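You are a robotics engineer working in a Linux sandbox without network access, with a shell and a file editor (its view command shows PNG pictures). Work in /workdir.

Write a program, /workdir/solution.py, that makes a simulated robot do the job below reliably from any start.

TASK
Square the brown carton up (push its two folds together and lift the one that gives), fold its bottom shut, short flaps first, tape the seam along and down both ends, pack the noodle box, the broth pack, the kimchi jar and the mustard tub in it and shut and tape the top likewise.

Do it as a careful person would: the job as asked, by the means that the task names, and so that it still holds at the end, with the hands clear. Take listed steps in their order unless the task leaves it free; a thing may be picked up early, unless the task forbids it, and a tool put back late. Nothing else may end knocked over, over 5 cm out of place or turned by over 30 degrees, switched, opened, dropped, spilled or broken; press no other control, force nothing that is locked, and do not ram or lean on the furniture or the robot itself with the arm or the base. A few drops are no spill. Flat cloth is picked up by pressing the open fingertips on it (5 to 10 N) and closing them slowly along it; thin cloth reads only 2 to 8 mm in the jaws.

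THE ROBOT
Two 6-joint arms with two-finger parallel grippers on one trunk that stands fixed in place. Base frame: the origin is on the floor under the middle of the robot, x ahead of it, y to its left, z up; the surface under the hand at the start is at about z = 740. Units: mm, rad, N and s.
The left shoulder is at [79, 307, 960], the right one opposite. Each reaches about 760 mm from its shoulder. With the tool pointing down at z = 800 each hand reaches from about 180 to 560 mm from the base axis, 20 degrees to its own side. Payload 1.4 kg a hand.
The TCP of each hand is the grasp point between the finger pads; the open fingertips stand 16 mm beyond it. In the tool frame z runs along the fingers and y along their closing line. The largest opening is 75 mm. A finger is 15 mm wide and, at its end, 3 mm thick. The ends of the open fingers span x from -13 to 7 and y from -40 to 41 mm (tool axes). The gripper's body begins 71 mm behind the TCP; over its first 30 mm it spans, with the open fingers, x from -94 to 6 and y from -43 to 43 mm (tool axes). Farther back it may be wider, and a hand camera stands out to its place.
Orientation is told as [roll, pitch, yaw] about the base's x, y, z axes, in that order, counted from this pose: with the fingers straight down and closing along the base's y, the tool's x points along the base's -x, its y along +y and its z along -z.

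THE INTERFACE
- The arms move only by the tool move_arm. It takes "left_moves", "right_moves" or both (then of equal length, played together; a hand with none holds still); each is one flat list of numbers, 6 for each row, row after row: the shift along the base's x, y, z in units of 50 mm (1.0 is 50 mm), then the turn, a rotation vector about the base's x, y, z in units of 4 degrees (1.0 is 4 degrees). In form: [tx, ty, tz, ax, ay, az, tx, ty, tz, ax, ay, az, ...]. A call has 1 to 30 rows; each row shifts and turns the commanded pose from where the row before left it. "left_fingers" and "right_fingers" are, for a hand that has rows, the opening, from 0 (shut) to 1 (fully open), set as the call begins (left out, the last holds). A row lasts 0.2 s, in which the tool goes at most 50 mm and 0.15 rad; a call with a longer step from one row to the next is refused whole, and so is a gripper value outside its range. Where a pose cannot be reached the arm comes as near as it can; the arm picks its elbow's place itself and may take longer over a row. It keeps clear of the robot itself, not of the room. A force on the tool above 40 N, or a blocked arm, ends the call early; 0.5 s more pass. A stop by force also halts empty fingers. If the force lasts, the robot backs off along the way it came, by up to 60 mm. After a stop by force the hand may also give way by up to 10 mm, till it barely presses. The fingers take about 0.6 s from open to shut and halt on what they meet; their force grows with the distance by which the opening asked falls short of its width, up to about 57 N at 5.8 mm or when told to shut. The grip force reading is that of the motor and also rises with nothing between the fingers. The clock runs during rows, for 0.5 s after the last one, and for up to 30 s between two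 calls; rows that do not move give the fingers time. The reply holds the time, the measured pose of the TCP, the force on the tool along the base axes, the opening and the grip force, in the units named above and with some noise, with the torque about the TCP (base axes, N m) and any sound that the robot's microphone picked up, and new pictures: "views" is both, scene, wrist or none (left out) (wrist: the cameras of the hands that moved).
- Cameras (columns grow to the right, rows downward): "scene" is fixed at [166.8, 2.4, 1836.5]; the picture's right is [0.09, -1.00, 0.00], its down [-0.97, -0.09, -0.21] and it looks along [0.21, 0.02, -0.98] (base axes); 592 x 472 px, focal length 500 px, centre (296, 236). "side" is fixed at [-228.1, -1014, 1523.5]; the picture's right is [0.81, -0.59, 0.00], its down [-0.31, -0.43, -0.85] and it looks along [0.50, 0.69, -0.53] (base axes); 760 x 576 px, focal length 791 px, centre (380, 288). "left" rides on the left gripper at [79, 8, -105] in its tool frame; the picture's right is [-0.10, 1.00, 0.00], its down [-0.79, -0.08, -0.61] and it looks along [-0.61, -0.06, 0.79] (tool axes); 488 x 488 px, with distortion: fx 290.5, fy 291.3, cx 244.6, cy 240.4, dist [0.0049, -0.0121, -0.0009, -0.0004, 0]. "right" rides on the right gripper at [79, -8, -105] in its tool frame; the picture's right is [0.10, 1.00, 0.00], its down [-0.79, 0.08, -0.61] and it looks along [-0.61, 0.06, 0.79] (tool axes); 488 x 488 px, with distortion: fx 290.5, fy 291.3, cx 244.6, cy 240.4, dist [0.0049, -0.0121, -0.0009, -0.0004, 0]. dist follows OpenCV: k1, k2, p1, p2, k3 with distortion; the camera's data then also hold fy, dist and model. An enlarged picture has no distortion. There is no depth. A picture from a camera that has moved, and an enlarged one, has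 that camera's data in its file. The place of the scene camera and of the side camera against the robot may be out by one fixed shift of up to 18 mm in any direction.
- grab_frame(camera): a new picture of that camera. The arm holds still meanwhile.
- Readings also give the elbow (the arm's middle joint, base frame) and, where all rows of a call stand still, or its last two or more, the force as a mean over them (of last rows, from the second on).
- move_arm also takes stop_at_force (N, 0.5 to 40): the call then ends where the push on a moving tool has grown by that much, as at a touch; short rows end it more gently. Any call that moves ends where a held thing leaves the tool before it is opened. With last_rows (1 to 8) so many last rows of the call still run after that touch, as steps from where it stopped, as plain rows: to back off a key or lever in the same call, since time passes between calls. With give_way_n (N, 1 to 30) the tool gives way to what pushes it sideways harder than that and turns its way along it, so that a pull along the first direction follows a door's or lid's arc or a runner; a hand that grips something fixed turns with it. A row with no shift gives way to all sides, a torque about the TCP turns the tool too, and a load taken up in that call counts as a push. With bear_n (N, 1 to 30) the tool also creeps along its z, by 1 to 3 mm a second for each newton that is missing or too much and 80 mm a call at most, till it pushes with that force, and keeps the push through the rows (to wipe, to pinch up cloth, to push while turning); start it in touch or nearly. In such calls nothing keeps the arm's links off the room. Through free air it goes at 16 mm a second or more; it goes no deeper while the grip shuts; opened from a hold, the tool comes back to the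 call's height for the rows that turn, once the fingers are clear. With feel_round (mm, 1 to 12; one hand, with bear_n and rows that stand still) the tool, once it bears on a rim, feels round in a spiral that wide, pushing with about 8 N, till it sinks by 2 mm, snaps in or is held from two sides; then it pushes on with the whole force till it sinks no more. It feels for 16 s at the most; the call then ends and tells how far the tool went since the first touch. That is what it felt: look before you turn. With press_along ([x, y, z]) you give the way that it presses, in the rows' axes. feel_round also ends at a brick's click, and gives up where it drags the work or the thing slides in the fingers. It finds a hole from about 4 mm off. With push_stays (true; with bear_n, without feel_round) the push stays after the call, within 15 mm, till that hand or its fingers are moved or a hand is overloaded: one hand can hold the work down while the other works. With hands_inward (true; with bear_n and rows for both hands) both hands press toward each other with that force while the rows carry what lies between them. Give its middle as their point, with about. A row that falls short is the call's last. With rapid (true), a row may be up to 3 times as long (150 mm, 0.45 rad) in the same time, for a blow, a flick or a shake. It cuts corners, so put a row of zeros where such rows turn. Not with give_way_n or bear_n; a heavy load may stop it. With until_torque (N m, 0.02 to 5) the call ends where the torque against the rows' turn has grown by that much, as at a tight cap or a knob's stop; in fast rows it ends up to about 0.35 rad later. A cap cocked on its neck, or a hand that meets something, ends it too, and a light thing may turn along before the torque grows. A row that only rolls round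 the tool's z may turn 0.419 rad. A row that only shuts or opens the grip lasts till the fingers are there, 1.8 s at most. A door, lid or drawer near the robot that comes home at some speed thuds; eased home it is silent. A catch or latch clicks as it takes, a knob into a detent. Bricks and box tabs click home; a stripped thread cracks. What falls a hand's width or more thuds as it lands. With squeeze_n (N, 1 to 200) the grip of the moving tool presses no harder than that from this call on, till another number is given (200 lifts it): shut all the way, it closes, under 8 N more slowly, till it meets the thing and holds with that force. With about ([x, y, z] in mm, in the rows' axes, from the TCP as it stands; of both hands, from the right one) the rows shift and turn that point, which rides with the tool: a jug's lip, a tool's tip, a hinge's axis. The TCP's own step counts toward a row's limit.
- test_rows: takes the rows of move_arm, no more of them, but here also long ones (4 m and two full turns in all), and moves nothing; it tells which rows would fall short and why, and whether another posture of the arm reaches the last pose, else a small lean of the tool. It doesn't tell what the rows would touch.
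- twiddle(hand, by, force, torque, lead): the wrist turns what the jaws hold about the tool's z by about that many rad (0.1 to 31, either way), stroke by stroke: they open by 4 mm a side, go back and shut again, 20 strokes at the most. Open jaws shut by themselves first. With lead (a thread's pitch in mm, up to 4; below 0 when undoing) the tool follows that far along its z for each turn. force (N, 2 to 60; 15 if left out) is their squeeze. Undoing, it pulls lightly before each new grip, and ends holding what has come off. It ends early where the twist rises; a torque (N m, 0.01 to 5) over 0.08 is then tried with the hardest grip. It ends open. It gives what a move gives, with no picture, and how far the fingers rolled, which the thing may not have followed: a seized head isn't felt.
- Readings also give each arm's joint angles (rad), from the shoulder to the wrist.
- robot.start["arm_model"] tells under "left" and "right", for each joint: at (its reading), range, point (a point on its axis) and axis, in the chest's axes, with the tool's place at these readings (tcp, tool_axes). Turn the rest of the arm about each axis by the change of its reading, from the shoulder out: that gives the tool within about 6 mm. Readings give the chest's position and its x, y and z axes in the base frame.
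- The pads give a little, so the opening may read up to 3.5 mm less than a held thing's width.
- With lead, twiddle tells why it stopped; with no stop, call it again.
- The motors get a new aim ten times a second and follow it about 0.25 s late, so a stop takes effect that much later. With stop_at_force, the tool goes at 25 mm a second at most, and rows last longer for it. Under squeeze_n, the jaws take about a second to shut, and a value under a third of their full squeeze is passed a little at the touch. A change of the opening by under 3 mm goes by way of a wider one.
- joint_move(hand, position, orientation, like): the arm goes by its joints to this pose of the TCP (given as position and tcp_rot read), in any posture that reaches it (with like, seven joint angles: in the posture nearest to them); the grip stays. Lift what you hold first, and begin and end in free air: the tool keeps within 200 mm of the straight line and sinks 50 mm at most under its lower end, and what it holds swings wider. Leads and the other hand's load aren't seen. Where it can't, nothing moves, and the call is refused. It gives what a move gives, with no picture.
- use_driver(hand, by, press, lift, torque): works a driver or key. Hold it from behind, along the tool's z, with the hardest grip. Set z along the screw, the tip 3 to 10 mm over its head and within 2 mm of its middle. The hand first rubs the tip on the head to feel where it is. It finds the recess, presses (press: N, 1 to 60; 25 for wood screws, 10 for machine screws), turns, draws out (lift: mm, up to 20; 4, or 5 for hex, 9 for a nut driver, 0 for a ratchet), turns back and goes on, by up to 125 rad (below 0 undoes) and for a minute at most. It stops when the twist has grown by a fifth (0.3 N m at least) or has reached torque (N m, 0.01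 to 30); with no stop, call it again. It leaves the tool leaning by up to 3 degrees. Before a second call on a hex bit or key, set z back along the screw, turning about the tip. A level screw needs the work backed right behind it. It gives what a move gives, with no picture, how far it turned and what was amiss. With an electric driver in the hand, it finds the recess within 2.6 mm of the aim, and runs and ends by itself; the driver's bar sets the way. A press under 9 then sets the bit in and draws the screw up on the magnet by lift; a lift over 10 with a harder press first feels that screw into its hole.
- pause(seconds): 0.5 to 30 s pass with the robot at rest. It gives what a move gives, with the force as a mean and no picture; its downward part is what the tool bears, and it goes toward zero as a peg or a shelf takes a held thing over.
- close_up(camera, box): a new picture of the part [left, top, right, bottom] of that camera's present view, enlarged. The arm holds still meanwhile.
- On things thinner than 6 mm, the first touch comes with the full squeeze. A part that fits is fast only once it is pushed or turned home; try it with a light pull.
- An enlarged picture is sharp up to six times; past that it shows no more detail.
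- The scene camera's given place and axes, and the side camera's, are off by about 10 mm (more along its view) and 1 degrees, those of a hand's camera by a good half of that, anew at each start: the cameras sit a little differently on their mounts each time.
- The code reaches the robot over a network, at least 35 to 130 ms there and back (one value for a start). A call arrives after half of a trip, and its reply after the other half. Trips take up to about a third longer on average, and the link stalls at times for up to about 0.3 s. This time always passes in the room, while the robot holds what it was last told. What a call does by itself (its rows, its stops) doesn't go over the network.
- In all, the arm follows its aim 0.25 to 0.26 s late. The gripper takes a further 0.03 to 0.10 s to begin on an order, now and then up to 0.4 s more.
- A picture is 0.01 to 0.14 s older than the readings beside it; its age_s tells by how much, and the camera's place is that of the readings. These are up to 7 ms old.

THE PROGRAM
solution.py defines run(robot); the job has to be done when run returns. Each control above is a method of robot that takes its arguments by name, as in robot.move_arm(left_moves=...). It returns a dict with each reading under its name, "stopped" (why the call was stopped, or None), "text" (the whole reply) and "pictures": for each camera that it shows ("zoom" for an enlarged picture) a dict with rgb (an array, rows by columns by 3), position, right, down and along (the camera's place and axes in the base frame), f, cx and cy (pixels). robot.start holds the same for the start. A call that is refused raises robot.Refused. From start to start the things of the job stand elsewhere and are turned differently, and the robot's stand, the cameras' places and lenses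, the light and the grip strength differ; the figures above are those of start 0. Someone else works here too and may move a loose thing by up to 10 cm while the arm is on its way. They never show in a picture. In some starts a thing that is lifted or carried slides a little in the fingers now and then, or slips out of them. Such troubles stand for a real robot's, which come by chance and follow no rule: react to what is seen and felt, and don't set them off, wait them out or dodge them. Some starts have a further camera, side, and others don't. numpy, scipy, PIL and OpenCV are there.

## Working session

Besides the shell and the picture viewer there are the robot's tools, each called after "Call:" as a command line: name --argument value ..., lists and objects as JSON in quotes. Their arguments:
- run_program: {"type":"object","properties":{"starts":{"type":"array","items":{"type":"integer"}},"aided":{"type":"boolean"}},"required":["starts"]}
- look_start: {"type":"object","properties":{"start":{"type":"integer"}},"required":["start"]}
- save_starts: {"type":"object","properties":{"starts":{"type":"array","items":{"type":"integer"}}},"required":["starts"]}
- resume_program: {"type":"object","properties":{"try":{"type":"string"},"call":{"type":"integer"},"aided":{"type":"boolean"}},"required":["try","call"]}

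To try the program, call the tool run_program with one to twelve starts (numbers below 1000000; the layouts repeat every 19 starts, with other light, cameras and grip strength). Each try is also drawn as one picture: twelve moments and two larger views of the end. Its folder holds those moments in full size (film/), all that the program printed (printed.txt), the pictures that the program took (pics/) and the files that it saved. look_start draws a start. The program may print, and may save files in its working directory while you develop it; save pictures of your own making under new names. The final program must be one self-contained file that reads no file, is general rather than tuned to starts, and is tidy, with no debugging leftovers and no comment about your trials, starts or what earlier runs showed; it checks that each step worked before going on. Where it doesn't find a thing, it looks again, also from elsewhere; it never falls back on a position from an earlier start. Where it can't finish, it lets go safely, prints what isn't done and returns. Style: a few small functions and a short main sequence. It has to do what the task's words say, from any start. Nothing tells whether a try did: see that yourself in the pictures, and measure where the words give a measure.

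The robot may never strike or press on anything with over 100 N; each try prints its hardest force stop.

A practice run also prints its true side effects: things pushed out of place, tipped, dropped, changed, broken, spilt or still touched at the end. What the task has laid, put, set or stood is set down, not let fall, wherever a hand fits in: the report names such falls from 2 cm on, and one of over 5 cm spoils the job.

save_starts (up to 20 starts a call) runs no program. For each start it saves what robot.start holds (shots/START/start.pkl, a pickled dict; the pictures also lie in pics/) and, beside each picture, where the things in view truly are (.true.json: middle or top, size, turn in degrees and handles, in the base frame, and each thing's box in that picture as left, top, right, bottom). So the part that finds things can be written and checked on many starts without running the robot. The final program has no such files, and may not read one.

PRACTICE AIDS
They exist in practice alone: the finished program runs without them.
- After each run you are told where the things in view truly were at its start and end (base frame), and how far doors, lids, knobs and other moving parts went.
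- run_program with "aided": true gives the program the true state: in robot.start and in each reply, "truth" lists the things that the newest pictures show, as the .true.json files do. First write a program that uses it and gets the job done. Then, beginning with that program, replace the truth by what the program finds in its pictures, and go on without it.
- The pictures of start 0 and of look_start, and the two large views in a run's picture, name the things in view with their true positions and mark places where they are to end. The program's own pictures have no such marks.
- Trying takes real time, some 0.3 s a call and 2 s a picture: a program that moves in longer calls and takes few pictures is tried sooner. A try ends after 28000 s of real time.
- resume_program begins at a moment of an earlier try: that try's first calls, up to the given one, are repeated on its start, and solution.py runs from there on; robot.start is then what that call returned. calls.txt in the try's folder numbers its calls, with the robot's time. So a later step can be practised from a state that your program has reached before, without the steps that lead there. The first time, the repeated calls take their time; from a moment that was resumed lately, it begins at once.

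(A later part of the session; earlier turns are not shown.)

```bash
cd /workdir; cat src/kin.py src/motion.py
```

```text
"""Square up, fold, tape, pack and shut a carton with two arms.

Millimetres, newtons and degrees in the robot's base frame; joint angles are in radians.
"""
import re
from itertools import product

import cv2
import numpy as np
from scipy.ndimage import binary_fill_holes, distance_transform_edt, uniform_filter1d
from scipy.optimize import least_squares
from scipy.spatial.transform import Rotation

TABLE = 740.0
X, Y, Z = np.eye(3)
ZERO = np.zeros(3)
DOWN = np.diag([-1.0, 1.0, -1.0])
RAD = np.pi / 180


class Failed(Exception):
    """A step of the job did not work."""


def check(condition, complaint):
    if not condition:
        raise Failed(complaint)


# ---------------------------------------------------------------- geometry

def vec(*a):
    return np.array(a, float)


def norm(v):
    return np.linalg.norm(v)


def unit(v):
    return np.asarray(v, float) / norm(v)


def sin(deg):
    return np.sin(deg * RAD)


def cos(deg):
    return np.cos(deg * RAD)


def azimuth_of(v):
    return np.arctan2(v[1], v[0]) / RAD


def turn(axis, deg):
    return cv2.Rodrigues(unit(axis) * deg * RAD)[0]


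def rotvec(R):
    return Rotation.from_matrix(R).as_rotvec()


def aim(z, x):
    """Tool axes with the fingers along z and the camera's side toward x."""
    z = unit(z)
    x = unit(x - np.dot(x, z) * z)
    return np.column_stack([x, np.cross(z, x), z])


def slant(toward, by, ahead=X, then=0):
    """Straight down, leaned toward one level direction and then about it toward another."""
    return sin(by) * toward + cos(by) * (sin(then) * ahead - cos(then) * Z)


def block(length, width, height, at=ZERO):
    return np.array(list(product((-length / 2, length / 2), (-width / 2, width / 2), (0, height)))) + at


def drum(width, height, at=ZERO):
    return np.array([(width / 2 * cos(a), width / 2 * sin(a), z) for a in range(0, 360, 15) for z in (0, height)]) + at


class Frame:
    """Where something stands: a point under its middle and the azimuth of its length."""

    def __init__(self, x, y, azimuth=0.0, z=TABLE):
        self.origin, self.azimuth = vec(x, y, z), azimuth
        self.axes = turn(Z, azimuth)
        self.along, self.across = self.axes[:, 0], self.axes[:, 1]

    def at(self, a=0, b=0, z=0):
        return self.origin + self.axes @ vec(a, b, z)

    def world(self, points):
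        return self.origin + points @ self.axes.T

    def local(self, points):
        return (points - self.origin) @ self.axes

    def moved(self, a=0, b=0, z=0, by=0):
        x, y, z = self.at(a, b, z)
        return Frame(x, y, self.azimuth + by, z)

    def facing(self, azimuth, period=180):
        """The same, counted the way round that is nearest to an azimuth."""
        return self.moved(by=period * round((azimuth - self.azimuth) / period))

    def toward(self, other, share):
        return self.moved(*share * self.local(other.origin), by=share * (other.azimuth - self.azimuth))

    def distance(self, other):
        return norm((other.origin - self.origin)[:2])


class Zone:
    """An upright block of space, with its corners rounded by a margin."""

    def __init__(self, frame, length, width, height=500, margin=0):
        self.frame, self.half, self.height, self.margin = frame, vec(length, width) / 2, height, margin

    def gap(self, points):
        local = self.frame.local(points)
        beside = np.linalg.norm(np.maximum(abs(local[:, :2]) - self.half, 0), axis=1) - self.margin
        return np.hypot(np.maximum(beside, 0), np.maximum(local[:, 2] - self.height, 0)).min()


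# ---------------------------------------------------------------- the arms

SHOULDER = {'left': vec(60, 300, 960), 'right': vec(60, -300, 960)}
LINKS = [(Z, 20 * X), (Y, 264 * Z), (Y, 252.2 * Z), (Y, 73.9 * Z), (X, ZERO), (Z, vec(44, 0, 166.3))]
LIMITS = np.array([[-2.5, 2.5], [-1.536, 2.06], [0.21, 2.814], [-1.296, 1.776], [-1.536, 1.536], [-2.06, 2.06]])
STIFFNESS = vec(400, 400, 400, 13, 10.5, 10) * 1000
TCP, TIP = ZERO, vec(-3, 0, 16)
OPENING = 75.0


def chain(side, q):
    """Axis and place of each joint, and the tool's pose, at these joint angles."""
    p, R, hinges = SHOULDER[side], np.eye(3), []
    for (axis, link), angle in zip(LINKS, q):
        hinges.append((R @ axis, p))
        R = R @ turn(axis, angle / RAD)
        p = p + R @ link
    return hinges, (p, R)


def joints(side, p, R):
    """The six joint angles for a tool pose, elbow up; the arm is stretched where the pose is too far."""
    upper, fore, wrist = (link[2] for _, link in LINKS[1:4])
    w = p - R @ LINKS[5][1] - SHOULDER[side]
    L = turn(Z, -azimuth_of(w)) @ R
    pitch = np.arctan2(L[0, 2], L[2, 2]) % (2 * np.pi)
    r = np.hypot(w[0], w[1]) - LINKS[0][1][0] - wrist * np.sin(pitch)
    h = w[2] - wrist * np.cos(pitch)
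    bend = np.arccos(np.clip((r * r + h * h - upper ** 2 - fore ** 2) / (2 * upper * fore), -1, 1))
    lift = np.arctan2(r, h) - np.arctan2(fore * np.sin(bend), upper + fore * np.cos(bend))
    across = vec(np.cos(pitch), 0, -np.sin(pitch))
    roll = np.arctan2(-across @ L[:, 1], across @ L[:, 0])
    return vec(azimuth_of(w) * RAD, lift, bend, pitch - lift - bend, -np.arcsin(L[1, 2]), roll)


def slack(side, p, R):
    """How far (rad) the tightest joint is from its end at this pose; below 0: out of reach."""
    q = joints(side, p, R)
    return min((q - LIMITS[:, 0]).min(), (LIMITS[:, 1] - q).min())


def posture(side, P, R, point=TIP, bend=np.zeros(6), margin=0.05):
    """Joint angles that bring a point of the tool to P and leave room for a bend, with axes as near to R as they can be."""
    low, high = LIMITS[:, 0] + margin - np.minimum(bend, 0), LIMITS[:, 1] - margin - np.maximum(bend, 0)
    q = joints(side, P - R @ point, R)

    def miss(q):
        p, Q = chain(side, q)[1]
        return np.r_[p + Q @ point - P, 30 * rotvec(Q @ R.T)]

    return q if np.all((low <= q) & (q <= high)) else least_squares(miss, np.clip(q, low, high), bounds=(low, high), ftol=1e-3).x


def nearest(side, p, R):
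    """A pose, or where it is out of reach one near it that is not."""
    return (p, R) if slack(side, p, R) > 0.02 else chain(side, posture(side, p + R @ TIP, R, margin=0.02))[1]


class Hand:
    """One arm. Its joints are springs, so it is aimed past where it is to be by what its loads bend it.

    An aim is a pair of the TCP's position and axes; p and R are the last one given.
    """

    def __init__(self, rig, side):
        self.rig, self.side, self.sign = rig, side, 1 if side == 'left' else -1
        self.weight, self.centre, self.mount, self.holds = 0.0, TCP, ZERO, None
        self.rest = chain(side, vec(self.sign * 1.1, -0.25, 1.65, 1.35, 0, 0))[1]
        self.sync()

    def read(self, name):
        return np.array(self.rig.last[self.side + '_' + name], float)

    @property
    def axes(self):
        return Rotation.from_euler('xyz', self.read('tcp_rot')).as_matrix() @ DOWN

    @property
    def width(self):
        return float(self.read('grip_width'))

    def where(self, point=TIP):
        return self.read('position') + self.axes @ point

    def outward(self, P):
        return unit((P - SHOULDER[self.side]) * (1, 1, 0))

    def reaches(self, P, R, point=TIP):
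        return slack(self.side, P - R @ point, R) > 0.06

    def leaned(self, P, R, point=TIP):
        """Axes R, leaned outward as far as it takes to reach P with them."""
        choices = (turn(np.cross(self.outward(P), Z), lean) @ R for lean in range(0, 60, 3))
        return next((Q for Q in choices if self.reaches(P, Q, point)), R)

    def pose(self, P, R, push=ZERO, point=TIP):
        """The aim that brings a point of the tool to P, with axes R, while it pushes there with this force."""
        bend = np.zeros(6)
        for _ in range(2):
            q = posture(self.side, P, R, point, bend)
            hinges, (p, Q) = chain(self.side, q)
            forces = [(P, push), (p + Q @ self.centre, self.weight * Z)]
            bend = vec(*[sum(axis @ np.cross(at - place, f) for at, f in forces) for axis, place in hinges]) / STIFFNESS
        return chain(self.side, q + bend)[1]

    def line(self, A, B, R, point=TIP):
        """The aims on the straight way from A to B."""
        return [self.pose(P, self.leaned(P, R, point), point=point) for P in np.linspace(A, B, 2 + int(norm(B - A) / 40))]

    def swing(self, goal, start=None):
        """The aims on the way to a goal when each joint turns evenly."""
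        a, b = joints(self.side, *(start or (self.p, self.R))), joints(self.side, *goal)
        steps = 1 + int(abs(b - a).max() / 0.25)
        return [chain(self.side, a + (b - a) * k / steps)[1] for k in range(1, steps)] + [goal]

    def rise(self, height, point=TIP):
        """The aims straight up to a height."""
        here = self.where(point)
        return self.line(here, vec(*here[:2], height), self.axes, point)[1:] if here[2] < height - 5 else [(self.p, self.R)]

    def route(self, P, R, height, point=TIP):
        """The aims up to a height, across and down to P."""
        up, down = self.rise(height, point), self.line(vec(*P[:2], max(height, P[2])), P, R, point)
        return up + self.swing(down[0], up[-1]) + down[1:]

    def sync(self):
        """Work the aim out from the readings; right only where the tool touches nothing."""
        self.p, self.R = self.pose(self.where(TCP), self.axes, point=TCP)

    def go(self, *aims, jaws=None, **options):
        return self.rig.play({self: list(aims)}, {self: jaws}, **options)

    def shift(self, d, **options):
        return self.go((self.p + d, self.R), **options)

    def leave(self, d, **options):
        """Go by d into free air."""
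        self.shift(d, **options)
        self.sync()

    def settle(self, P, R, point=TIP):
        """Bring a point of the free tool closely to P."""
        self.go(self.pose(P, R, point=point), speed=80)
        self.sync()
        self.go(self.pose(P, R, point=point), speed=60)

    def touch(self, d, force):
        """Feel along d; True where the tool seemed to meet something."""
        return not self.shift(d, speed=15, stop_at_force=force)

    def lower(self, drop, force, **options):
        """Creep down by about drop at most, till the tool presses with a force; gives where its tip then is."""
        self.grip(None, min(30, 4 + int(drop / 3.2)), bear_n=force, press_along=[0, 0, -1], **options)
        self.sync()
        return self.where()

    def bear(self, P, R, push, point=TIP, tries=6):
        """From P on, go the way of a push until something takes it; gives where the point then is."""
        way = unit(push)
        for _ in range(tries):
            p, Q = self.pose(P, R, push, point)
            self.go((p, Q), speed=50)
            free, F = self.pose(P, R, point=point)
            gone, give = (self.where(point) - P) @ way, (p + Q @ point - free - F @ point) @ way
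            if gone < 0.35 * give:
                return self.where(point)
            P = P + gone * way
        raise Failed('the %s hand did not meet the carton' % self.side)

    def grip(self, jaws, rows=4, **options):
        self.go(*[(self.p, self.R)] * rows, jaws=jaws, **options)


class Rig:
    """Both arms, and what the robot has heard."""

    def __init__(self, robot):
        self.robot, self.last, self.heard = robot, robot.start, []
        self.hands = self.left, self.right = Hand(self, 'left'), Hand(self, 'right')

    def play(self, paths, jaws=None, speed=220.0, spin=38.0, **options):
        """Take the hands through their aims together (mm/s, degrees/s). False where a touch ended it."""
        tracks, first = self.tracks(paths, speed, spin), 0
        while first < len(next(iter(tracks.values()))) - 1:
            call = dict(options)
            for hand, track in tracks.items():
                part = track[first:first + 31]
                call[hand.side + '_moves'] = [float(v) for (p0, R0), (p1, R1) in zip(part, part[1:])
                                              for v in np.r_[(p1 - p0) / 50, rotvec(R1 @ R0.T) / (4 * RAD)]]
                if jaws and jaws.get(hand) is not None:
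                    call[hand.side + '_fingers'] = min(jaws[hand] / OPENING, 1.0)
            self.last = self.robot.move_arm(**call)
            self.heard += ' '.join(line for line in self.last['text'].split('\n') if 'heard' in line).replace(',', ' ').split()
            short = re.search(r'out of reach.*?row (\d+).*?short by ([\d.]+) mm', self.last['text'])
            if self.last['stopped'] or short and float(short[2]) > 20:
                for hand in tracks:
                    hand.sync()
                check('stop_at_force' in options, self.last['stopped'] or 'a pose was out of reach')
                return False
            first += int(short[1]) if short else len(part) - 1
            for hand, track in tracks.items():
                hand.p, hand.R = track[first]
        return True

    @staticmethod
    def tracks(paths, speed, spin):
        """The aims of each hand, row by row."""
        tracks = {hand: [(hand.p, hand.R)] for hand in paths}
        for k in range(max(map(len, paths.values()))):
            legs = {hand: (tracks[hand][-1], nearest(hand.side, *path[min(k, len(path) - 1)])) for hand, path in paths.items()}
            seconds = max(max(norm(p1 - p0) / speed, norm(rotvec(R1 @ R0.T)) / (spin * RAD)) for (p0, R0), (p1, R1) in legs.values())
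            shares = np.linspace(0, 1, 1 + max(1, int(np.ceil(seconds / 0.2))))[1:]
            for hand, ((p0, R0), (p1, R1)) in legs.items():
                w = rotvec(R1 @ R0.T)
                tracks[hand] += [nearest(hand.side, p0 + (p1 - p0) * t, cv2.Rodrigues(w * t)[0] @ R0) for t in shares]
        return tracks

    def both(self, aim_of, *steps, **options):
        """Take both hands through the aims that a function gives for each hand and step."""
        self.play({hand: [aim_of(hand, *step) for step in steps] for hand in self.hands}, **options)

    def gather(self, aim_of, step, left, right):
        """Swing both hands to such an aim, with their jaws open this wide."""
        self.play({hand: hand.swing(aim_of(hand, *step)) for hand in self.hands}, {self.left: left, self.right: right})

    def park(self, *hands):
        """Swing hands, or else both, to their sides, out of the scene camera's view of the table."""
        away = {hand: hand.swing(hand.rest) for hand in hands or self.hands if norm(hand.p - hand.rest[0]) > 5}
        if away:
            self.play(away)

    def picture(self, camera):
        return self.robot.grab_frame(camera=camera)['pictures'][camera]
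```

```bash
cd /workdir; cat src/vision.py src/scene.py
```

```text
# ---------------------------------------------------------------- seeing

class Shape:
    """How a thing looks: its convex parts, the turn after which they look the same, its own colour and
    that colour's share of it, and the colours inside and outside its outline."""

    def __init__(self, parts, period, colour, share, inside='thing', outside='table'):
        self.parts, self.period, self.colour, self.share = parts, period, colour, share
        self.inside, self.outside = inside, outside
        self.size = np.ptp(np.vstack(parts), axis=0)


class View:
    """A picture with its camera, sorted by colour."""

    def __init__(self, picture, shift=ZERO):
        self.origin = picture['position'] + shift
        self.axes = np.column_stack([picture[k] for k in ('right', 'down', 'along')])
        self.lens = np.array([[picture['f'], 0, picture['cx']], [0, picture.get('fy', picture['f']), picture['cy']], Z])
        rgb = picture['rgb']
        if picture.get('dist') is not None:
            rgb = cv2.undistort(rgb, self.lens, np.array(picture['dist'], float))
        r, g, b = np.log(cv2.GaussianBlur(rgb.astype(np.float32), (0, 0), 0.7) + 12).transpose(2, 0, 1)
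        green, warm, light = g - (r + b) / 2, (r - b) / 2, (r + g + b) / 3
        white = (abs(green) < 0.04) & (abs(warm) < 0.12) & (light > 4)
        if white.mean() > 0.003:
            warm = warm - np.median(warm[white])
        table = (green > 0.1) & (abs(warm) < 0.1)
        light = light - (np.median(light[table]) if table.mean() > 0.01 else np.percentile(light, 70))
        table = (green - warm > np.interp(light, (-1, 0, 0.3), (0.1, 0.075, 0.04))) & (green + warm > 0.03) & (abs(warm) < 0.15)
        dark = (light < -0.35) & ~table & (abs(warm) < 0.13) & (green > -0.1)
        red = (green < -0.12) & (warm > 0.15)
        brown = (warm > 0.12) & (green > -0.06) & (green < 0.16) & ~table
        grey = (light < 0.1) & ~table & (abs(warm) < 0.1) & (green > -0.1)
        masks = {'table': table, 'dark': dark, 'light': ~dark, 'thing': ~table & ~dark, 'grey': grey, 'not grey': ~grey,
                 'red': red, 'not red': ~red & ~dark, 'brown': brown, 'not brown': ~brown,
                 'pale': (light > -0.1) & ~table & (abs(warm - 0.03) < 0.12) & (green > -0.05),
                 'blue': warm < -0.17, 'yellow': (green > 0.16) & (warm > 0.2)}
        self.masks = {name: mask.astype(np.float32) for name, mask in masks.items()}

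    def project(self, P):
        seen = (P - self.origin) @ self.axes @ self.lens.T
        return seen[..., :2] / np.maximum(seen[..., 2:], 1)

    def sample(self, mask, pixels):
        return cv2.remap(self.masks[mask], pixels.astype(np.float32), None, cv2.INTER_LINEAR)

    def outline(self, parts):
        """Points along the common outline of convex parts, and the way out at each in the picture."""
        points, normals, hulls = [], [], []
        for part in parts:
            pixels = self.project(part).astype(np.float32)
            hull = cv2.convexHull(pixels, returnPoints=False).ravel()
            hulls.append(pixels[hull])
            for i, j in zip(hull, np.roll(hull, -1)):
                step = pixels[j] - pixels[i]
                count = int(np.clip(norm(step) / 3, 1, 60))
                points += [part[i] + (part[j] - part[i]) * (k + 0.5) / count for k in range(count)]
                normals += [unit((step[1], -step[0]))] * count
        points, normals = np.array(points), np.array(normals)
        outer = [all(cv2.pointPolygonTest(hull, tuple(pixel), False) < 0 for hull in hulls) for pixel in self.project(points) + 3 * normals]
        return points[outer], normals[outer]

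    def ignore(self, decoys):
        """Leave out pixels that are brown without the carton, and count what brown card encloses as carton."""
        card = cv2.morphologyEx(self.masks['brown'] * ~decoys, cv2.MORPH_CLOSE, np.ones((5, 5)))
        card = binary_fill_holes(card + decoys)
        self.masks['brown'], self.masks['not brown'] = (card & ~decoys).astype(np.float32), (~card).astype(np.float32)

    def edges(self, pixels, normals, reach, inside, outside):
        """How far out from each pixel the inside gives way to the outside, and whether it does."""
        steps = np.arange(-reach - 4, reach + 4.1, 0.5)
        lines = pixels[:, None] + steps[:, None] * normals[:, None]
        inner, outer = (uniform_filter1d(self.sample(mask, lines), 5) for mask in (inside, outside))
        score = inner[:, :-12] * outer[:, 12:] * (1 - 0.25 * abs(steps[6:-6]) / reach)
        best = steps[6:-6][score.argmax(1)]
        weight = score ** 4 * (abs(steps[6:-6] - best[:, None]) < 4) + 1e-9
        return weight @ steps[6:-6] / weight.sum(1), score.max(1) > 0.5

    def fit(self, parts, origin, axes, spread, reach, inside, outside):
        """Shift and turn a model till its outline lies on edges; spread: how far (mm, degrees) it may be off.
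        Gives its origin, its axes and the share of its outline that was found."""
        def posed(points, x):
            return origin + x[:3] + (points - origin) @ Rotation.from_rotvec(x[3:] * RAD).as_matrix().T

        parts, x = [origin + part @ axes.T for part in parts], np.zeros(6)
        pixel = norm(origin - self.origin) / self.lens[0, 0]
        for share in (1, 1, 0.6, 0.4, 0.25, 0.15, 0.1):
            points, normals = self.outline([posed(part, x) for part in parts])
            pixels = self.project(points)
            width = max(3.0, round(share * reach / pixel))
            gaps, found = self.edges(pixels, normals, width, inside, outside)
            points = origin + (points - origin - x[:3]) @ Rotation.from_rotvec(x[3:] * RAD).as_matrix()
            slopes = np.column_stack([((self.project(posed(points, x + d)) - pixels) * normals).sum(1) for d in np.eye(6)])
            step, prior = np.zeros(6), np.diag(30 / np.square(spread))
            for _ in range(4):
                weights = found / (1 + np.square((gaps - slopes @ step) / (0.4 * width)))
                step = np.linalg.solve(slopes.T * weights @ slopes + prior, slopes.T @ (weights * gaps) - prior @ x)
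            x = x + step
        visible = np.mean(sum(self.sample(mask, pixels[:, None]) for mask in (inside, outside)) > 0.5)
        support = np.mean(found & (abs(gaps - slopes @ step) < max(1.5, 2.5 / pixel))) / max(visible, 0.75)
        return origin + x[:3], Rotation.from_rotvec(x[3:] * RAD).as_matrix() @ axes, support

    def guesses(self, shape, near, radius):
        """The likeliest places of a shape within a radius, with their scores, from a map of the picture at its height."""
        cell = max(3.0, shape.size[:2].min() / 25)
        extent = int(np.linalg.norm(np.vstack(shape.parts)[:, :2], axis=1).max() / cell) + 6
        span = np.arange(-int(radius / cell) - extent, int(radius / cell) + extent + 1) * cell
        grid = np.stack(np.broadcast_arrays(near[0] + span, near[1] + span[:, None], TABLE + 0.7 * shape.size[2]), -1)
        maps = [self.sample(name, self.project(grid)) for name in (shape.colour, shape.inside, shape.outside)]
        azimuths, scores = np.arange(0, shape.period, 10), []
        for azimuth in azimuths:
            body = np.zeros((2 * extent + 1,) * 2, np.float32)
            for part in shape.parts:
                corners = np.round((part @ turn(Z, azimuth).T)[:, :2] / cell + extent).astype(np.int32)
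                cv2.fillConvexPoly(body, cv2.convexHull(corners), 1)
            rim = cv2.dilate(body, np.ones((9, 9))) - cv2.dilate(body, np.ones((3, 3)))
            colour, filled, free = (cv2.filter2D(m, -1, kernel / kernel.sum()) for m, kernel in zip(maps, (body, body, rim)))
            scores.append(np.minimum(colour / shape.share, 1) * filled ** 2 * (0.2 + free))
        best, guesses = np.max(scores, 0) * (np.hypot(span, span[:, None]) <= radius), []
        while best.max() > 0.15 and len(guesses) < 3:
            i, j = np.unravel_index(best.argmax(), best.shape)
            guesses.append((Frame(*grid[i, j, :2], azimuths[np.argmax([s[i, j] for s in scores])]), float(best[i, j])))
            cv2.circle(best, (int(j), int(i)), extent // 2, 0, -1)
        return guesses

    def match(self, shape, guess, depth, tilt):
        """The place near a guess where a shape fits, and the share of its outline found there."""
        spread, top = vec(30, 30, depth, tilt, tilt, 15), shape.size[2]
        origin, axes, support = self.fit(shape.parts, guess.origin, guess.axes, spread, 12 + top / 8, shape.inside, shape.outside)
        x, y, z = origin + top * (axes[:, 2] - Z)
        return Frame(x, y, azimuth_of(axes[:, 0]), z), support

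    def find(self, shape, near, radius, depth=1, tilt=0.01):
        """Where a shape stands, or None; depth and tilt: how far the table may seem out of place."""
        guesses = self.guesses(shape, near.origin, radius)
        guesses += [(guess.moved(by=near.azimuth - guess.azimuth), score) for guess, score in guesses[:1] if shape.period > 1]
        matches = [(*self.match(shape, guess, depth, tilt), score) for guess, score in guesses]
        frame, support, _ = max(matches, key=lambda m: m[1] * m[2], default=(None, 0, 0))
        return frame.facing(near.azimuth, shape.period) if support > 0.3 else None


LONG, SHORT, WALL, FLAP, CARD = 220.0, 150.0, 112.0, 75.0, 3.5
OUTER_LONG, OUTER_SHORT = LONG + 2 * CARD, SHORT + 2 * CARD
UPRIGHT, UPTURNED = WALL + CARD, WALL + FLAP


def carton(length, width, height, *more):
    return Shape([block(length, width, height), *more], 180, 'brown', 0.8, 'brown', 'not brown')


def folded(height, *angles):
    """A carton with its short flaps in and its far and near long flap bent in by these angles."""
    return carton(OUTER_LONG, OUTER_SHORT, height, *[
        np.array([(a, side * (OUTER_SHORT / 2 - r * sin(deg)), height + r * cos(deg))
                  for a in (-OUTER_LONG / 2, OUTER_LONG / 2) for r in (0, FLAP)]) for side, deg in zip((-1, 1), angles)])


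def finger(side, width):
    """The end of a finger, in the tool's frame."""
    ends = ((5, 17, 2.5), (-7, 17, 2.5), (5, -10, 7.5), (-31, -10, 7.5), (5, -24, 12.5), (-44, -24, 12.5))
    return np.array([(x, side * (width / 2 + y), z) for x, z, thick in ends for y in (0, thick)])


FLAT = carton(365, 261, 9)
TUBE = carton(OUTER_LONG, WALL + 2 * FLAP, OUTER_SHORT)
GROCERIES = {'noodle box': Shape([block(150, 48, 34)], 180, 'pale', 0.6),
             'broth pack': Shape([block(56, 40, 64)], 180, 'blue', 0.5),
             'kimchi jar': Shape([drum(54, 60)], 1, 'red', 0.15),
             'mustard tub': Shape([drum(46, 40)], 1, 'yellow', 0.15)}
GUN = Shape([block(129, 21, 26, vec(7.5, 0, 16)), drum(72, 1, vec(130, 26, 54))], 360, 'red', 0.7, 'red', 'not red')
DROOP = vec(9, -8, 0)  # how far the tips of level hands hang back from their readings
PLATFORM = Zone(Frame(10, 0), 300, 860, 120)
MAP = np.stack(np.broadcast_arrays(np.arange(0, 900, 5.0)[:, None], np.arange(-750, 650, 5.0), TABLE), -1)


def fingertip_offset(view, poses):
    """How far from these poses of the shut hands a picture shows their fingertips."""
    tips = np.vstack([finger(-1, 0), finger(1, 0)])
    points, normals = view.outline([p + tips @ R.T for p, R in poses])

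    def contrast(offset):
        pixels, step = view.project(points + offset)[:, None], 2 * normals[:, None]
        return np.mean(view.sample('grey', pixels - step) * view.sample('not grey', pixels + step))

    rough = max((vec(x, y, 0) for x, y in product(range(-48, 49, 3), repeat=2)), key=contrast)
    fits = [view.fit([tips], p + rough, R, vec(15, 15, 0.01, 0.01, 0.01, 3), 12, 'grey', 'not grey') for p, R in poses]
    offsets = [seen - p for (seen, _, support), (p, _) in zip(fits, poses) if support > 0.4]
    check(offsets, 'the fingertips are not in sight')
    return np.mean(offsets, 0)


class Scene:
    """What the cameras have shown: the groceries still on the table, the carton, and where there is bare table."""

    def __init__(self, rig):
        self.rig, self.shift, self.view = rig, ZERO, None
        self.things = dict.fromkeys(GROCERIES)
        self.carton, self.shape = Frame(400, -200, 90), FLAT
        self.bare = np.zeros(MAP.shape[:2], bool)
        self.leaflet = self.edge = self.station = self.decoys = self.room = None

    def look(self):
        """A new picture from the scene camera, with the arms out of the way."""
        self.rig.park()
        self.view = View(self.rig.picture('scene'), self.shift)
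        if self.decoys is not None:
            self.view.ignore(self.decoys)

    def close_view(self, hand):
        """A picture from a hand's camera, which is placed by where it shows the open fingers."""
        view, p = View(self.rig.picture(hand.side)), hand.where(TCP)
        fingers = [finger(side, hand.width) for side in (-1, 1)]
        seen, _, support = view.fit(fingers, p - hand.axes @ hand.mount, hand.axes, vec(12, 12, 12, 0.01, 0.01, 0.01), 14, 'dark', 'light')
        if support > 0.55:
            hand.mount = (p - seen) @ hand.axes
        view.origin = view.origin + hand.axes @ hand.mount
        return view

    def search(self, hand, shape, places):
        """Look for a thing from above each of these places with a hand's camera."""
        for place in places:
            out = hand.outward(place.origin)
            P = SHOULDER[hand.side] + out * min((place.origin - SHOULDER[hand.side]) @ out - 40, 380)
            hand.go(*hand.route(P, aim(place.origin - P, -out), P[2]), jaws=OPENING)
            found = self.close_view(hand).find(shape, place, 200, 25, 3)
            if found:
                return Frame(*found.origin[:2], found.azimuth)
        return None

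    def match_carton(self, shape, near):
        """Where the scene picture shows the carton if it has this shape, and how well that fits."""
        matches = [self.view.match(shape, near, 1, 0.01)]
        if matches[0][1] < 0.7:
            matches += [self.view.match(shape, guess.facing(near.azimuth), 1, 0.01) for guess, _ in self.view.guesses(shape, near.origin, 160)]
        found, support = max(matches, key=lambda match: match[1])
        return Frame(*found.origin[:2], found.azimuth), support

    def find_carton(self, shape, near, *others):
        """Look for the carton in the shape that it should have by now, rather than in others."""
        for _ in range(2):
            self.look()
            found, support = self.match_carton(shape, near)
            if support > max([0.4] + [self.match_carton(other, near)[1] - 0.03 for other in others]):
                self.carton, self.shape = found, shape
                self.find_groceries()
                return found
        raise Failed('the carton is not in the shape it should have')

    def find_groceries(self):
        """Note where the scene picture shows groceries and bare table; a hidden thing keeps its last place."""
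        self.bare |= self.view.sample('table', self.view.project(MAP)) > 0.5
        for name, last in self.things.items():
            found = self.view.find(GROCERIES[name], last or Frame(430, 130), 150 if last else 330)
            if found and (name != 'noodle box' or self.leaflet.local(found.origin)[0] < 60):
                self.things[name] = Frame(*found.origin[:2], found.azimuth)
                self.mark_bare(GROCERIES[name], self.things[name])
        self.room = 5 * distance_transform_edt(self.bare)

    def mark_bare(self, shape, place):
        self.bare |= np.all(abs(place.local(MAP))[..., :2] < shape.size[:2] / 2 + 6, -1)

    def room_at(self, points):
        """How far these points are from the table's edge and from things that are no part of the job."""
        cells = np.round((points - MAP[0, 0])[:, :2] / 5).astype(int)
        return self.room[tuple(np.clip(cells, 0, np.array(self.bare.shape) - 1).T)].min()

    def place_camera(self):
        """Correct the scene camera's height by the flat carton's size, and its place by where it shows the fingertips."""
        self.look()
        flat = self.view.find(FLAT, self.carton, 300, depth=40)
        check(flat, 'the flat carton is not in sight')
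        self.shift = self.shift + (TABLE - flat.origin[2]) * Z

        def profile(hand, height):
            P = vec(max(flat.origin[0], 380), flat.origin[1] + 25 + 75 * hand.sign, height)
            out = hand.outward(P)
            return hand.pose(P, aim(slant(out, 68), hand.sign * np.cross(Z, out)))

        self.rig.gather(profile, [940], 0, 0)
        self.rig.both(profile, [860])
        view = View(self.rig.picture('scene'), self.shift)
        poses = [(hand.where(TCP), hand.axes) for hand in self.rig.hands]
        self.rig.both(profile, [940])
        self.shift = self.shift - fingertip_offset(view, poses) - DROOP

    def find_decoys(self):
        """Note what else than the flat carton looks brown."""
        brown = self.view.masks['brown'].copy()
        corners = self.view.project(self.carton.world(block(*FLAT.size + (20, 20, 0))))
        cv2.fillConvexPoly(brown, cv2.convexHull(corners.astype(np.int32)), 0)
        self.decoys = cv2.dilate(cv2.morphologyEx(brown, cv2.MORPH_OPEN, np.ones((2, 2))), np.ones((5, 5))) > 0

    def find_limits(self):
        """Find the foot of the leaflet behind the flat carton, and the table's near edge."""
        x, y, _ = self.carton.origin
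        pixels, xs, ys = self.view.project(MAP), MAP[:, 0, 0], MAP[0, :, 1]
        table = self.view.sample('table', pixels)
        ended = (uniform_filter1d(table + self.view.sample('brown', pixels), 3, axis=0) < 0.3) & (xs > x + 100)[:, None]
        right, left = (np.median(xs[ended.argmax(0)][abs(ys - y - side) < 60]) - 5 for side in (-100, 50))
        self.leaflet = Frame((left + right) / 2, y - 25, np.clip(azimuth_of((150, right - left)), -9, 9))
        beside = (table > 0.5) & (abs(ys - y) < 400)
        self.edge = self.leaflet.moved(np.percentile(self.leaflet.local(MAP[beside])[:, 0], 0.5))
```

```bash
cd /workdir; cat src/carton.py src/main.py
```

```text
# ---------------------------------------------------------------- making the carton

def choose_station(scene, gun):
    """Where the carton is to stand: between the table's edge and the leaflet, clear of the gun, and within both arms' reach."""
    def x_of(line):
        return line.origin[0] + (line.origin[1] + 150) * line.along[1]

    x = max(x_of(scene.edge) + 125, np.clip(x_of(scene.leaflet) - 150, 370, 400))
    reach = SHOULDER['left'][1] - np.sqrt(580 ** 2 - (x - SHOULDER['left'][0]) ** 2)
    scene.station = Frame(x, max(reach, scene.carton.origin[1] - 20, gun.origin[1] + 290), 90)


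def drag(rig, flat, goal):
    """Slide the flat carton to a goal, with a fingertip of each hand pressing on it."""
    spots = {hand: vec(125 * hand.sign, np.clip((flat.at(125 * hand.sign)[0] - 340) / -flat.across[0], -105, 0), 9)
             for hand in rig.hands}
    heights = {}

    def on_card(hand, share, lift, press=0, pull=0):
        P, ahead = (flat.toward(goal, k).world(spots[hand]) for k in (share, share + 0.1))
        way, P = unit(ahead - P), vec(*P[:2], heights.get(hand, P[2]) + lift)
        R = hand.leaned(P, aim(slant(hand.outward(P), 15 * (hand.sign > 0)), -hand.outward(P)))
        return hand.pose(P, R, pull * way - press * Z)

    rig.gather(on_card, (0, 130), 0, 0)
    rig.both(on_card, (0, 18))
    for hand in rig.hands:
        heights[hand] = hand.lower(30, 3)[2] + 1
        hand.leave(12 * Z)
    rig.both(on_card, (0, 0), (0, 0, 6), *[(k / 6, 0, 6, 3.5) for k in range(7)], (1, 0, 6), speed=60)
    rig.both(on_card, (1, 15), (1, 130))


def lay_ready(scene, gun):
    """Make room round the flat carton and lay it straight before the station."""
    flat, station = scene.find_carton(FLAT, scene.carton), scene.station
    goal = Frame(station.origin[0], max(flat.origin[1], station.origin[1] - 110, gun.origin[1] + 325), 90)
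    goal = flat if flat.distance(goal) < 25 and abs(flat.azimuth - 90) < 6 else goal
    swept = [Zone(flat.toward(goal, k / 3), *FLAT.size[:2], margin=15) for k in range(4)]
    fold = goal.moved(FLAT.size[0] / 2)
    clear(scene, swept + [Zone(fold.moved(b=-25), 150, 190), Zone(fold.moved(-sidestep(scene, goal)), 210, 290), turning_zone(scene)])
    for _ in range(3):
        flat = scene.find_carton(FLAT, scene.carton)
        if flat.distance(goal) < 28 and abs(flat.azimuth - goal.azimuth) < 7:
            return flat
        drag(scene.rig, flat, goal)
        scene.carton = goal
    raise Failed('the flat carton would not slide into place')


def sidestep(scene, flat):
    """How far the carton is pulled to the right while it opens."""
    return np.clip(flat.origin[1] + SHORT / 2 - scene.station.origin[1], 0, 90)


def opening(hand, fold, R, side, deg, squeeze, down=0, ahead=0):
    """The aim that holds the carton's right fold, which lay at fold, opened by an angle."""
    P = fold + SHORT * ((cos(2) - cos(deg)) * side + (sin(deg) - sin(2)) * Z)
    diagonal = unit((LONG + SHORT * cos(deg)) * side - SHORT * sin(deg) * Z)
    return hand.pose(P, R, squeeze * diagonal - down * Z + ahead * side)


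def pry(hand, post, table, R, side):
    """Push the right fold toward the post and lift it till it gives; gives where it lay.
    Pushed too low, the carton rises shut; too high, the finger slips over the fold."""
    def advance(*angles, speed=40):
        hand.go(*[opening(hand, fold, R, side, deg, np.interp(deg, (20, 40), (22, 7))) for deg in angles], speed=speed)
        return (hand.where() - fold) @ side

    height, step, last = 9.0, 2.2, 0
    for _ in range(6):
        hand.settle(table + height * Z, R)
        while (post - hand.where()) @ side > 392:
            hand.touch(((post - hand.where()) @ side - 345) * side, 3)
        fold = hand.where()
        held = (post - fold) @ side > 355 and advance(2) < 32 and advance(4, 7, 12, 20, speed=20) < 50
        if held and advance(25, 30, 35, 40, 45) > 46:
            return fold
        table = table + ((post - table) @ side - 402) * side
        if held:
            advance(35, 25, 15, 8, 2)
        else:
            hand.go(hand.pose(hand.where() + 20 * Z, R), hand.pose(table + 45 * Z, R), speed=100)
        way = 1 if held else -1
        step /= 2 if way == -last else 1
        height, last = height + way * step, way
    raise Failed('neither fold would give')


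def square_up(scene, gun):
    """The left hand stands as a post at one fold; the right one pushes the other fold against it and lifts it."""
    flat, rig = lay_ready(scene, gun), scene.rig
    left, right, side = rig.left, rig.right, flat.along
    axes = {hand: aim(-0.3 * flat.across - 0.38 * hand.sign * side - 0.85 * Z, flat.across) for hand in rig.hands}

    def beside(hand, height):
        return hand.pose(flat.at(hand.sign * (FLAT.size[0] / 2 + 17), 0, height), axes[hand])

    def opened(*how):
        return opening(right, fold, axes[right], side, *how)

    rig.gather(beside, [150], 4, 0)
    rig.both(beside, [24])
    table = right.lower(40, 5)
    right.leave(20 * Z)
    left.lower(40, 5)
    post = left.lower(15, 15, push_stays=True)
    check(max(table[2], post[2]) < TABLE + 14, 'the fingers did not meet the table')
    fold = pry(right, post, table, axes[right], side)
    right.go(*[opened(deg, 7) for deg in range(50, 71, 5)], speed=60)
    left.leave(20 * Z)
    step = -sidestep(scene, flat) * side
    rig.play({hand: [(hand.p + step, hand.R)] for hand in rig.hands}, speed=60)
    fold = fold + step
    right.go(*[opened(deg, 5, (deg - 70) * 0.4) for deg in range(75, 91, 5)], speed=60)
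    left.leave(25 * side + 40 * Z)
    left.shift(100 * side + 120 * Z)
    right.go(*[opened(deg, 0, np.interp(deg, (90, 140), (8, 4)), np.interp(deg, (90, 140), (2.5, 0))) for deg in range(95, 146, 5)], speed=60)
    rig.robot.pause(seconds=8)
    right.go(*[opened(deg, 0, np.interp(deg, (90, 135), (0, 5))) for deg in range(140, 89, -5)], speed=60)
    right.leave(60 * Z - 30 * side)
    scene.find_carton(TUBE, Frame(*(fold + (SHORT + LONG / 2) * side)[:2], flat.azimuth), FLAT)


def stand_up(scene):
    """Pinch the lying carton's upper bottom flap and stand the carton on its far end, at the station."""
    clear(scene, [turning_zone(scene)])
    hand, tube, half = scene.rig.left, scene.carton, WALL / 2 + FLAP
    first, last = tube.origin + half * X, scene.station.origin - OUTER_SHORT / 2 * X

    def axes(pitch):
        ahead = turn(Y, pitch) @ X
        return aim(ahead - Y, ahead + Y)

    def tipped(share, body, pitch, lift):
        hinge = first + share * (last - first) + turn(Y, body) @ vec(-UPTURNED, 0, 155) + lift * Z
        return hand.pose(hinge - 52 * turn(Y, pitch) @ X + 45 * Y, axes(pitch), point=TCP)

    P, back = tube.at(45, half, 155) + turn(Y, 45) @ vec(20, 0, 26), -60 * axes(45)[:, 2]
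    hand.go(*hand.route(P + back, axes(45), P[2] + 70, TCP), jaws=OPENING)
    hand.go(hand.pose(P, axes(45), point=TCP), speed=100)
    hand.go(tipped(0, 8, 45, 0), jaws=0, speed=70, squeeze_n=200)
    hand.go(tipped(0.36, 20, 45, 8), tipped(0.7, 35, 48, 20), tipped(1, 55, 68, 20), speed=120)
    hand.go(tipped(1, 60, 72, 0), tipped(1, 70, 78, -1), tipped(1, 80, 81, -1), tipped(1, 90, 84, 0), speed=70)
    hand.grip(38)
    hand.leave(-70 * hand.R[:, 2])
    scene.find_carton(carton(OUTER_LONG, OUTER_SHORT, UPTURNED + FLAP), scene.station, TUBE)


def fold_short_flaps(rig, top):
    """Each hand bends a short flap far past level and holds it there, so that it springs back to about level."""
    def on_flap(hand, deg, r=56):
        out = hand.sign * top.along
        normal = cos(deg) * out + sin(deg) * Z
        P = top.at(hand.sign * (LONG / 2 - r * sin(deg)), 0, r * cos(deg) - CARD) + 8 * normal
        z = slant(-out, np.interp(deg, (0, 90, 135, 160), (42, 40, 30, 18)), -top.across, np.interp(deg, (-25, 40), (12, 3)))
        return hand.pose(P, aim(z, out), -np.interp(deg, (-5, 15), (0, 3)) * normal)

    rig.gather(on_flap, (-30, 115), 49, 49)
    rig.both(on_flap, (-30, 62), *[[deg] for deg in (0, 20, 40, 65, 90, 110, 130, 145, 156)], speed=80)
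    rig.robot.pause(seconds=8)
    depth = max(top.local(hand.where())[2] for hand in rig.hands)
    rig.both(on_flap, [145], [130], [110], [90], [45], (10, 110), (-20, 130), speed=120)
    check(depth < -35, 'a short flap would not go in')


def fold_long_flaps(rig, top):
    """Each hand bends a long flap down to level, so that both stay leaning in."""
    def on_flap(hand, inward, height, force=0, away=0):
        out, deg = -hand.sign * top.across, azimuth_of((height, max(inward + 7, 0)))
        P = top.at(z=height) + (SHORT / 2 - inward) * out + away * (top.along if hand.sign > 0 else Z / 3)
        if hand.sign > 0:
            z = slant(-top.along, np.interp(deg, (0, 90), (64, 50)), out, np.interp(deg, (0, 60), (3, -10)))
        else:
            z = slant(-out, np.interp(deg, (0, 60), (38, 50)))
        return hand.pose(P, aim(z, top.across), -force * (cos(deg) * out + sin(deg) * Z))

    rig.gather(on_flap, (-35, 70, 0, 150), 0, OPENING)
    rig.both(on_flap, (-30, 56), speed=150)
    rig.both(on_flap, (-7, 56), (0, 56, 3), (15, 55, 6), (42, 50, 6), (48, 30, 6), (46, 8, 7), speed=60)
    rig.robot.pause(seconds=3)
    height = max(top.local(hand.where())[2] for hand in rig.hands)
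    rig.both(on_flap, (40, 30, 2), (25, 55), (5, 100), (0, 100, 0, 100), speed=100)
    check(height < 22, 'a long flap would not go down')


def fold(scene, height):
    """Fold in the flaps that stand up from this height, the short ones first."""
    top = scene.carton.moved(z=height)
    fold_short_flaps(scene.rig, top)
    top = scene.find_carton(folded(height, 0, 0), scene.carton).moved(z=height)
    fold_long_flaps(scene.rig, top)
    scene.find_carton(folded(height, 49, 49), scene.carton, folded(height, 0, 49), folded(height, 49, 0), folded(height, 0, 0))


def swivel(scene, height, azimuth, force):
    """Squeeze the carton's ends between the fingertips and turn it on the table, onto the station."""
    clear(scene, [turning_zone(scene)])
    rig, start, goal = scene.rig, scene.carton, scene.station.moved(by=azimuth - 90)

    def at_end(hand, share, gap, push=0, z=-25):
        box = start.toward(goal, share)
        lean, ahead = (31, 15) if hand.sign > 0 else np.array([25, 22]) + (box.azimuth - 90) / 55 * vec(-7.5, 30)
        fingers = slant(-hand.sign * box.along, lean, -box.across, ahead)
        R = turn(fingers, 25 * (hand.sign > 0)) @ aim(fingers, box.across)
        return hand.pose(box.at(hand.sign * (116 + gap), 0, height + z), R, -hand.sign * push * box.along)

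    rig.gather(at_end, (0, 45, 0, 90), 0, 0)
    rig.both(at_end, (0, 24))
    rig.both(at_end, (0, 0), (0, 0, force), speed=40)
    rig.both(at_end, *[(k / 6, 0, force) for k in range(1, 7)], speed=90)
    rig.both(at_end, (1, 0), (1, 20), speed=50)
    rig.both(at_end, (1, 45, 0, 90))
    box = scene.find_carton(scene.shape, goal)
    check(box.distance(goal) < 25 and abs(box.azimuth - azimuth) < 10, 'the carton did not turn')


def turn_over(scene):
    """Lift the carton by two fingertips off its middle, so that it swings over, and set it down on its bottom."""
    rig, box, station = scene.rig, scene.carton, scene.station

    def pivot(hand, share, across, z, pitch, gap=0, push=5):
        place = box.toward(station, share)
        ahead = cos(pitch) * -place.across - sin(pitch) * Z
        fingers = cos(36) * ahead - hand.sign * sin(36) * place.along
        R = turn(fingers, -25 * hand.sign) @ aim(fingers, np.cross(place.along, ahead))
        return hand.pose(place.at(hand.sign * (116 + gap), across, z), R, -hand.sign * push * place.along)

    rig.gather(pivot, (0, 25, 250, 55, 45, 0), 0, 0)
    rig.both(pivot, (0, 25, 92, 55, 24, 0))
    rig.both(pivot, (0, 25, 92, 55, 0, 0), (0, 25, 92, 55), speed=40)
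    rig.both(pivot, (0, 15, 125, 62), (0.3, 10, 145, 75), (1, 50, 168, 100), (1, 75, 165, 100), (1, 75, 150, 100),
             (1, 40, 145, 100), (1, 5, 128, 100), (1, -28, 102, 100), speed=70)
    rig.both(pivot, (1, -28, 102, 100, 0, 0), (1, -28, 108, 100, 25, 0), speed=50)
    rig.both(pivot, (1, -28, 250, 75, 50, 0))
    scene.find_carton(carton(OUTER_LONG, OUTER_SHORT, UPRIGHT + FLAP), station)


# ---------------------------------------------------------------- the job

TAPING_AZIMUTH = 141


def back_off(scene):
    """After a mishap: set down what is held, take the hands up and away, and look again."""
    rig = scene.rig
    for hand in rig.hands:
        if hand.holds and hand.width > 10:
            hand.touch((TABLE - hand.where()[2]) * Z, 6)
        hand.holds, hand.weight = None, 0
        hand.grip(max(hand.width + 12, 30))
        hand.leave(-50 * hand.axes[:, 2], speed=100)
        hand.go(*hand.rise(TABLE + scene.shape.size[2] + 60))
    scene.look()
    if scene.leaflet:
        scene.find_groceries()


def persist(scene, step, *args, tries=3):
    """Do a step, and do it again if it fails."""
    for _ in range(tries - 1):
        try:
            return step(scene, *args)
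        except (Failed, scene.rig.robot.Refused) as mishap:
            print('Trying again:', mishap)
            back_off(scene)
    return step(scene, *args)


def survey(scene):
    """Place the scene camera, and find the carton, the groceries, the table's limits and the tape gun."""
    scene.place_camera()
    scene.look()
    scene.carton = scene.view.find(FLAT, scene.carton, 300)
    check(scene.carton, 'the flat carton is not in sight')
    scene.find_limits()
    scene.find_decoys()
    scene.mark_bare(FLAT, scene.carton)
    scene.find_groceries()
    gun = Gun(scene)
    choose_station(scene, gun.home)
    return gun


def shut(scene, gun, height, squeeze):
    fold(scene, height)
    persist(scene, swivel, height, TAPING_AZIMUTH, squeeze)
    tape(scene, gun, height)


def run(robot):
    scene = Scene(Rig(robot))
    gun = persist(scene, survey)
    persist(scene, square_up, gun.home)
    stand_up(scene)
    shut(scene, gun, UPTURNED, 4)
    persist(scene, swivel, UPTURNED, 92, 4)
    turn_over(scene)
    for name in PACKING:
        persist(scene, pack, name)
    scene.find_carton(scene.shape, scene.carton)
    shut(scene, gun, UPRIGHT, 8)
    gun.lay(gun.home)
    scene.rig.park()
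```

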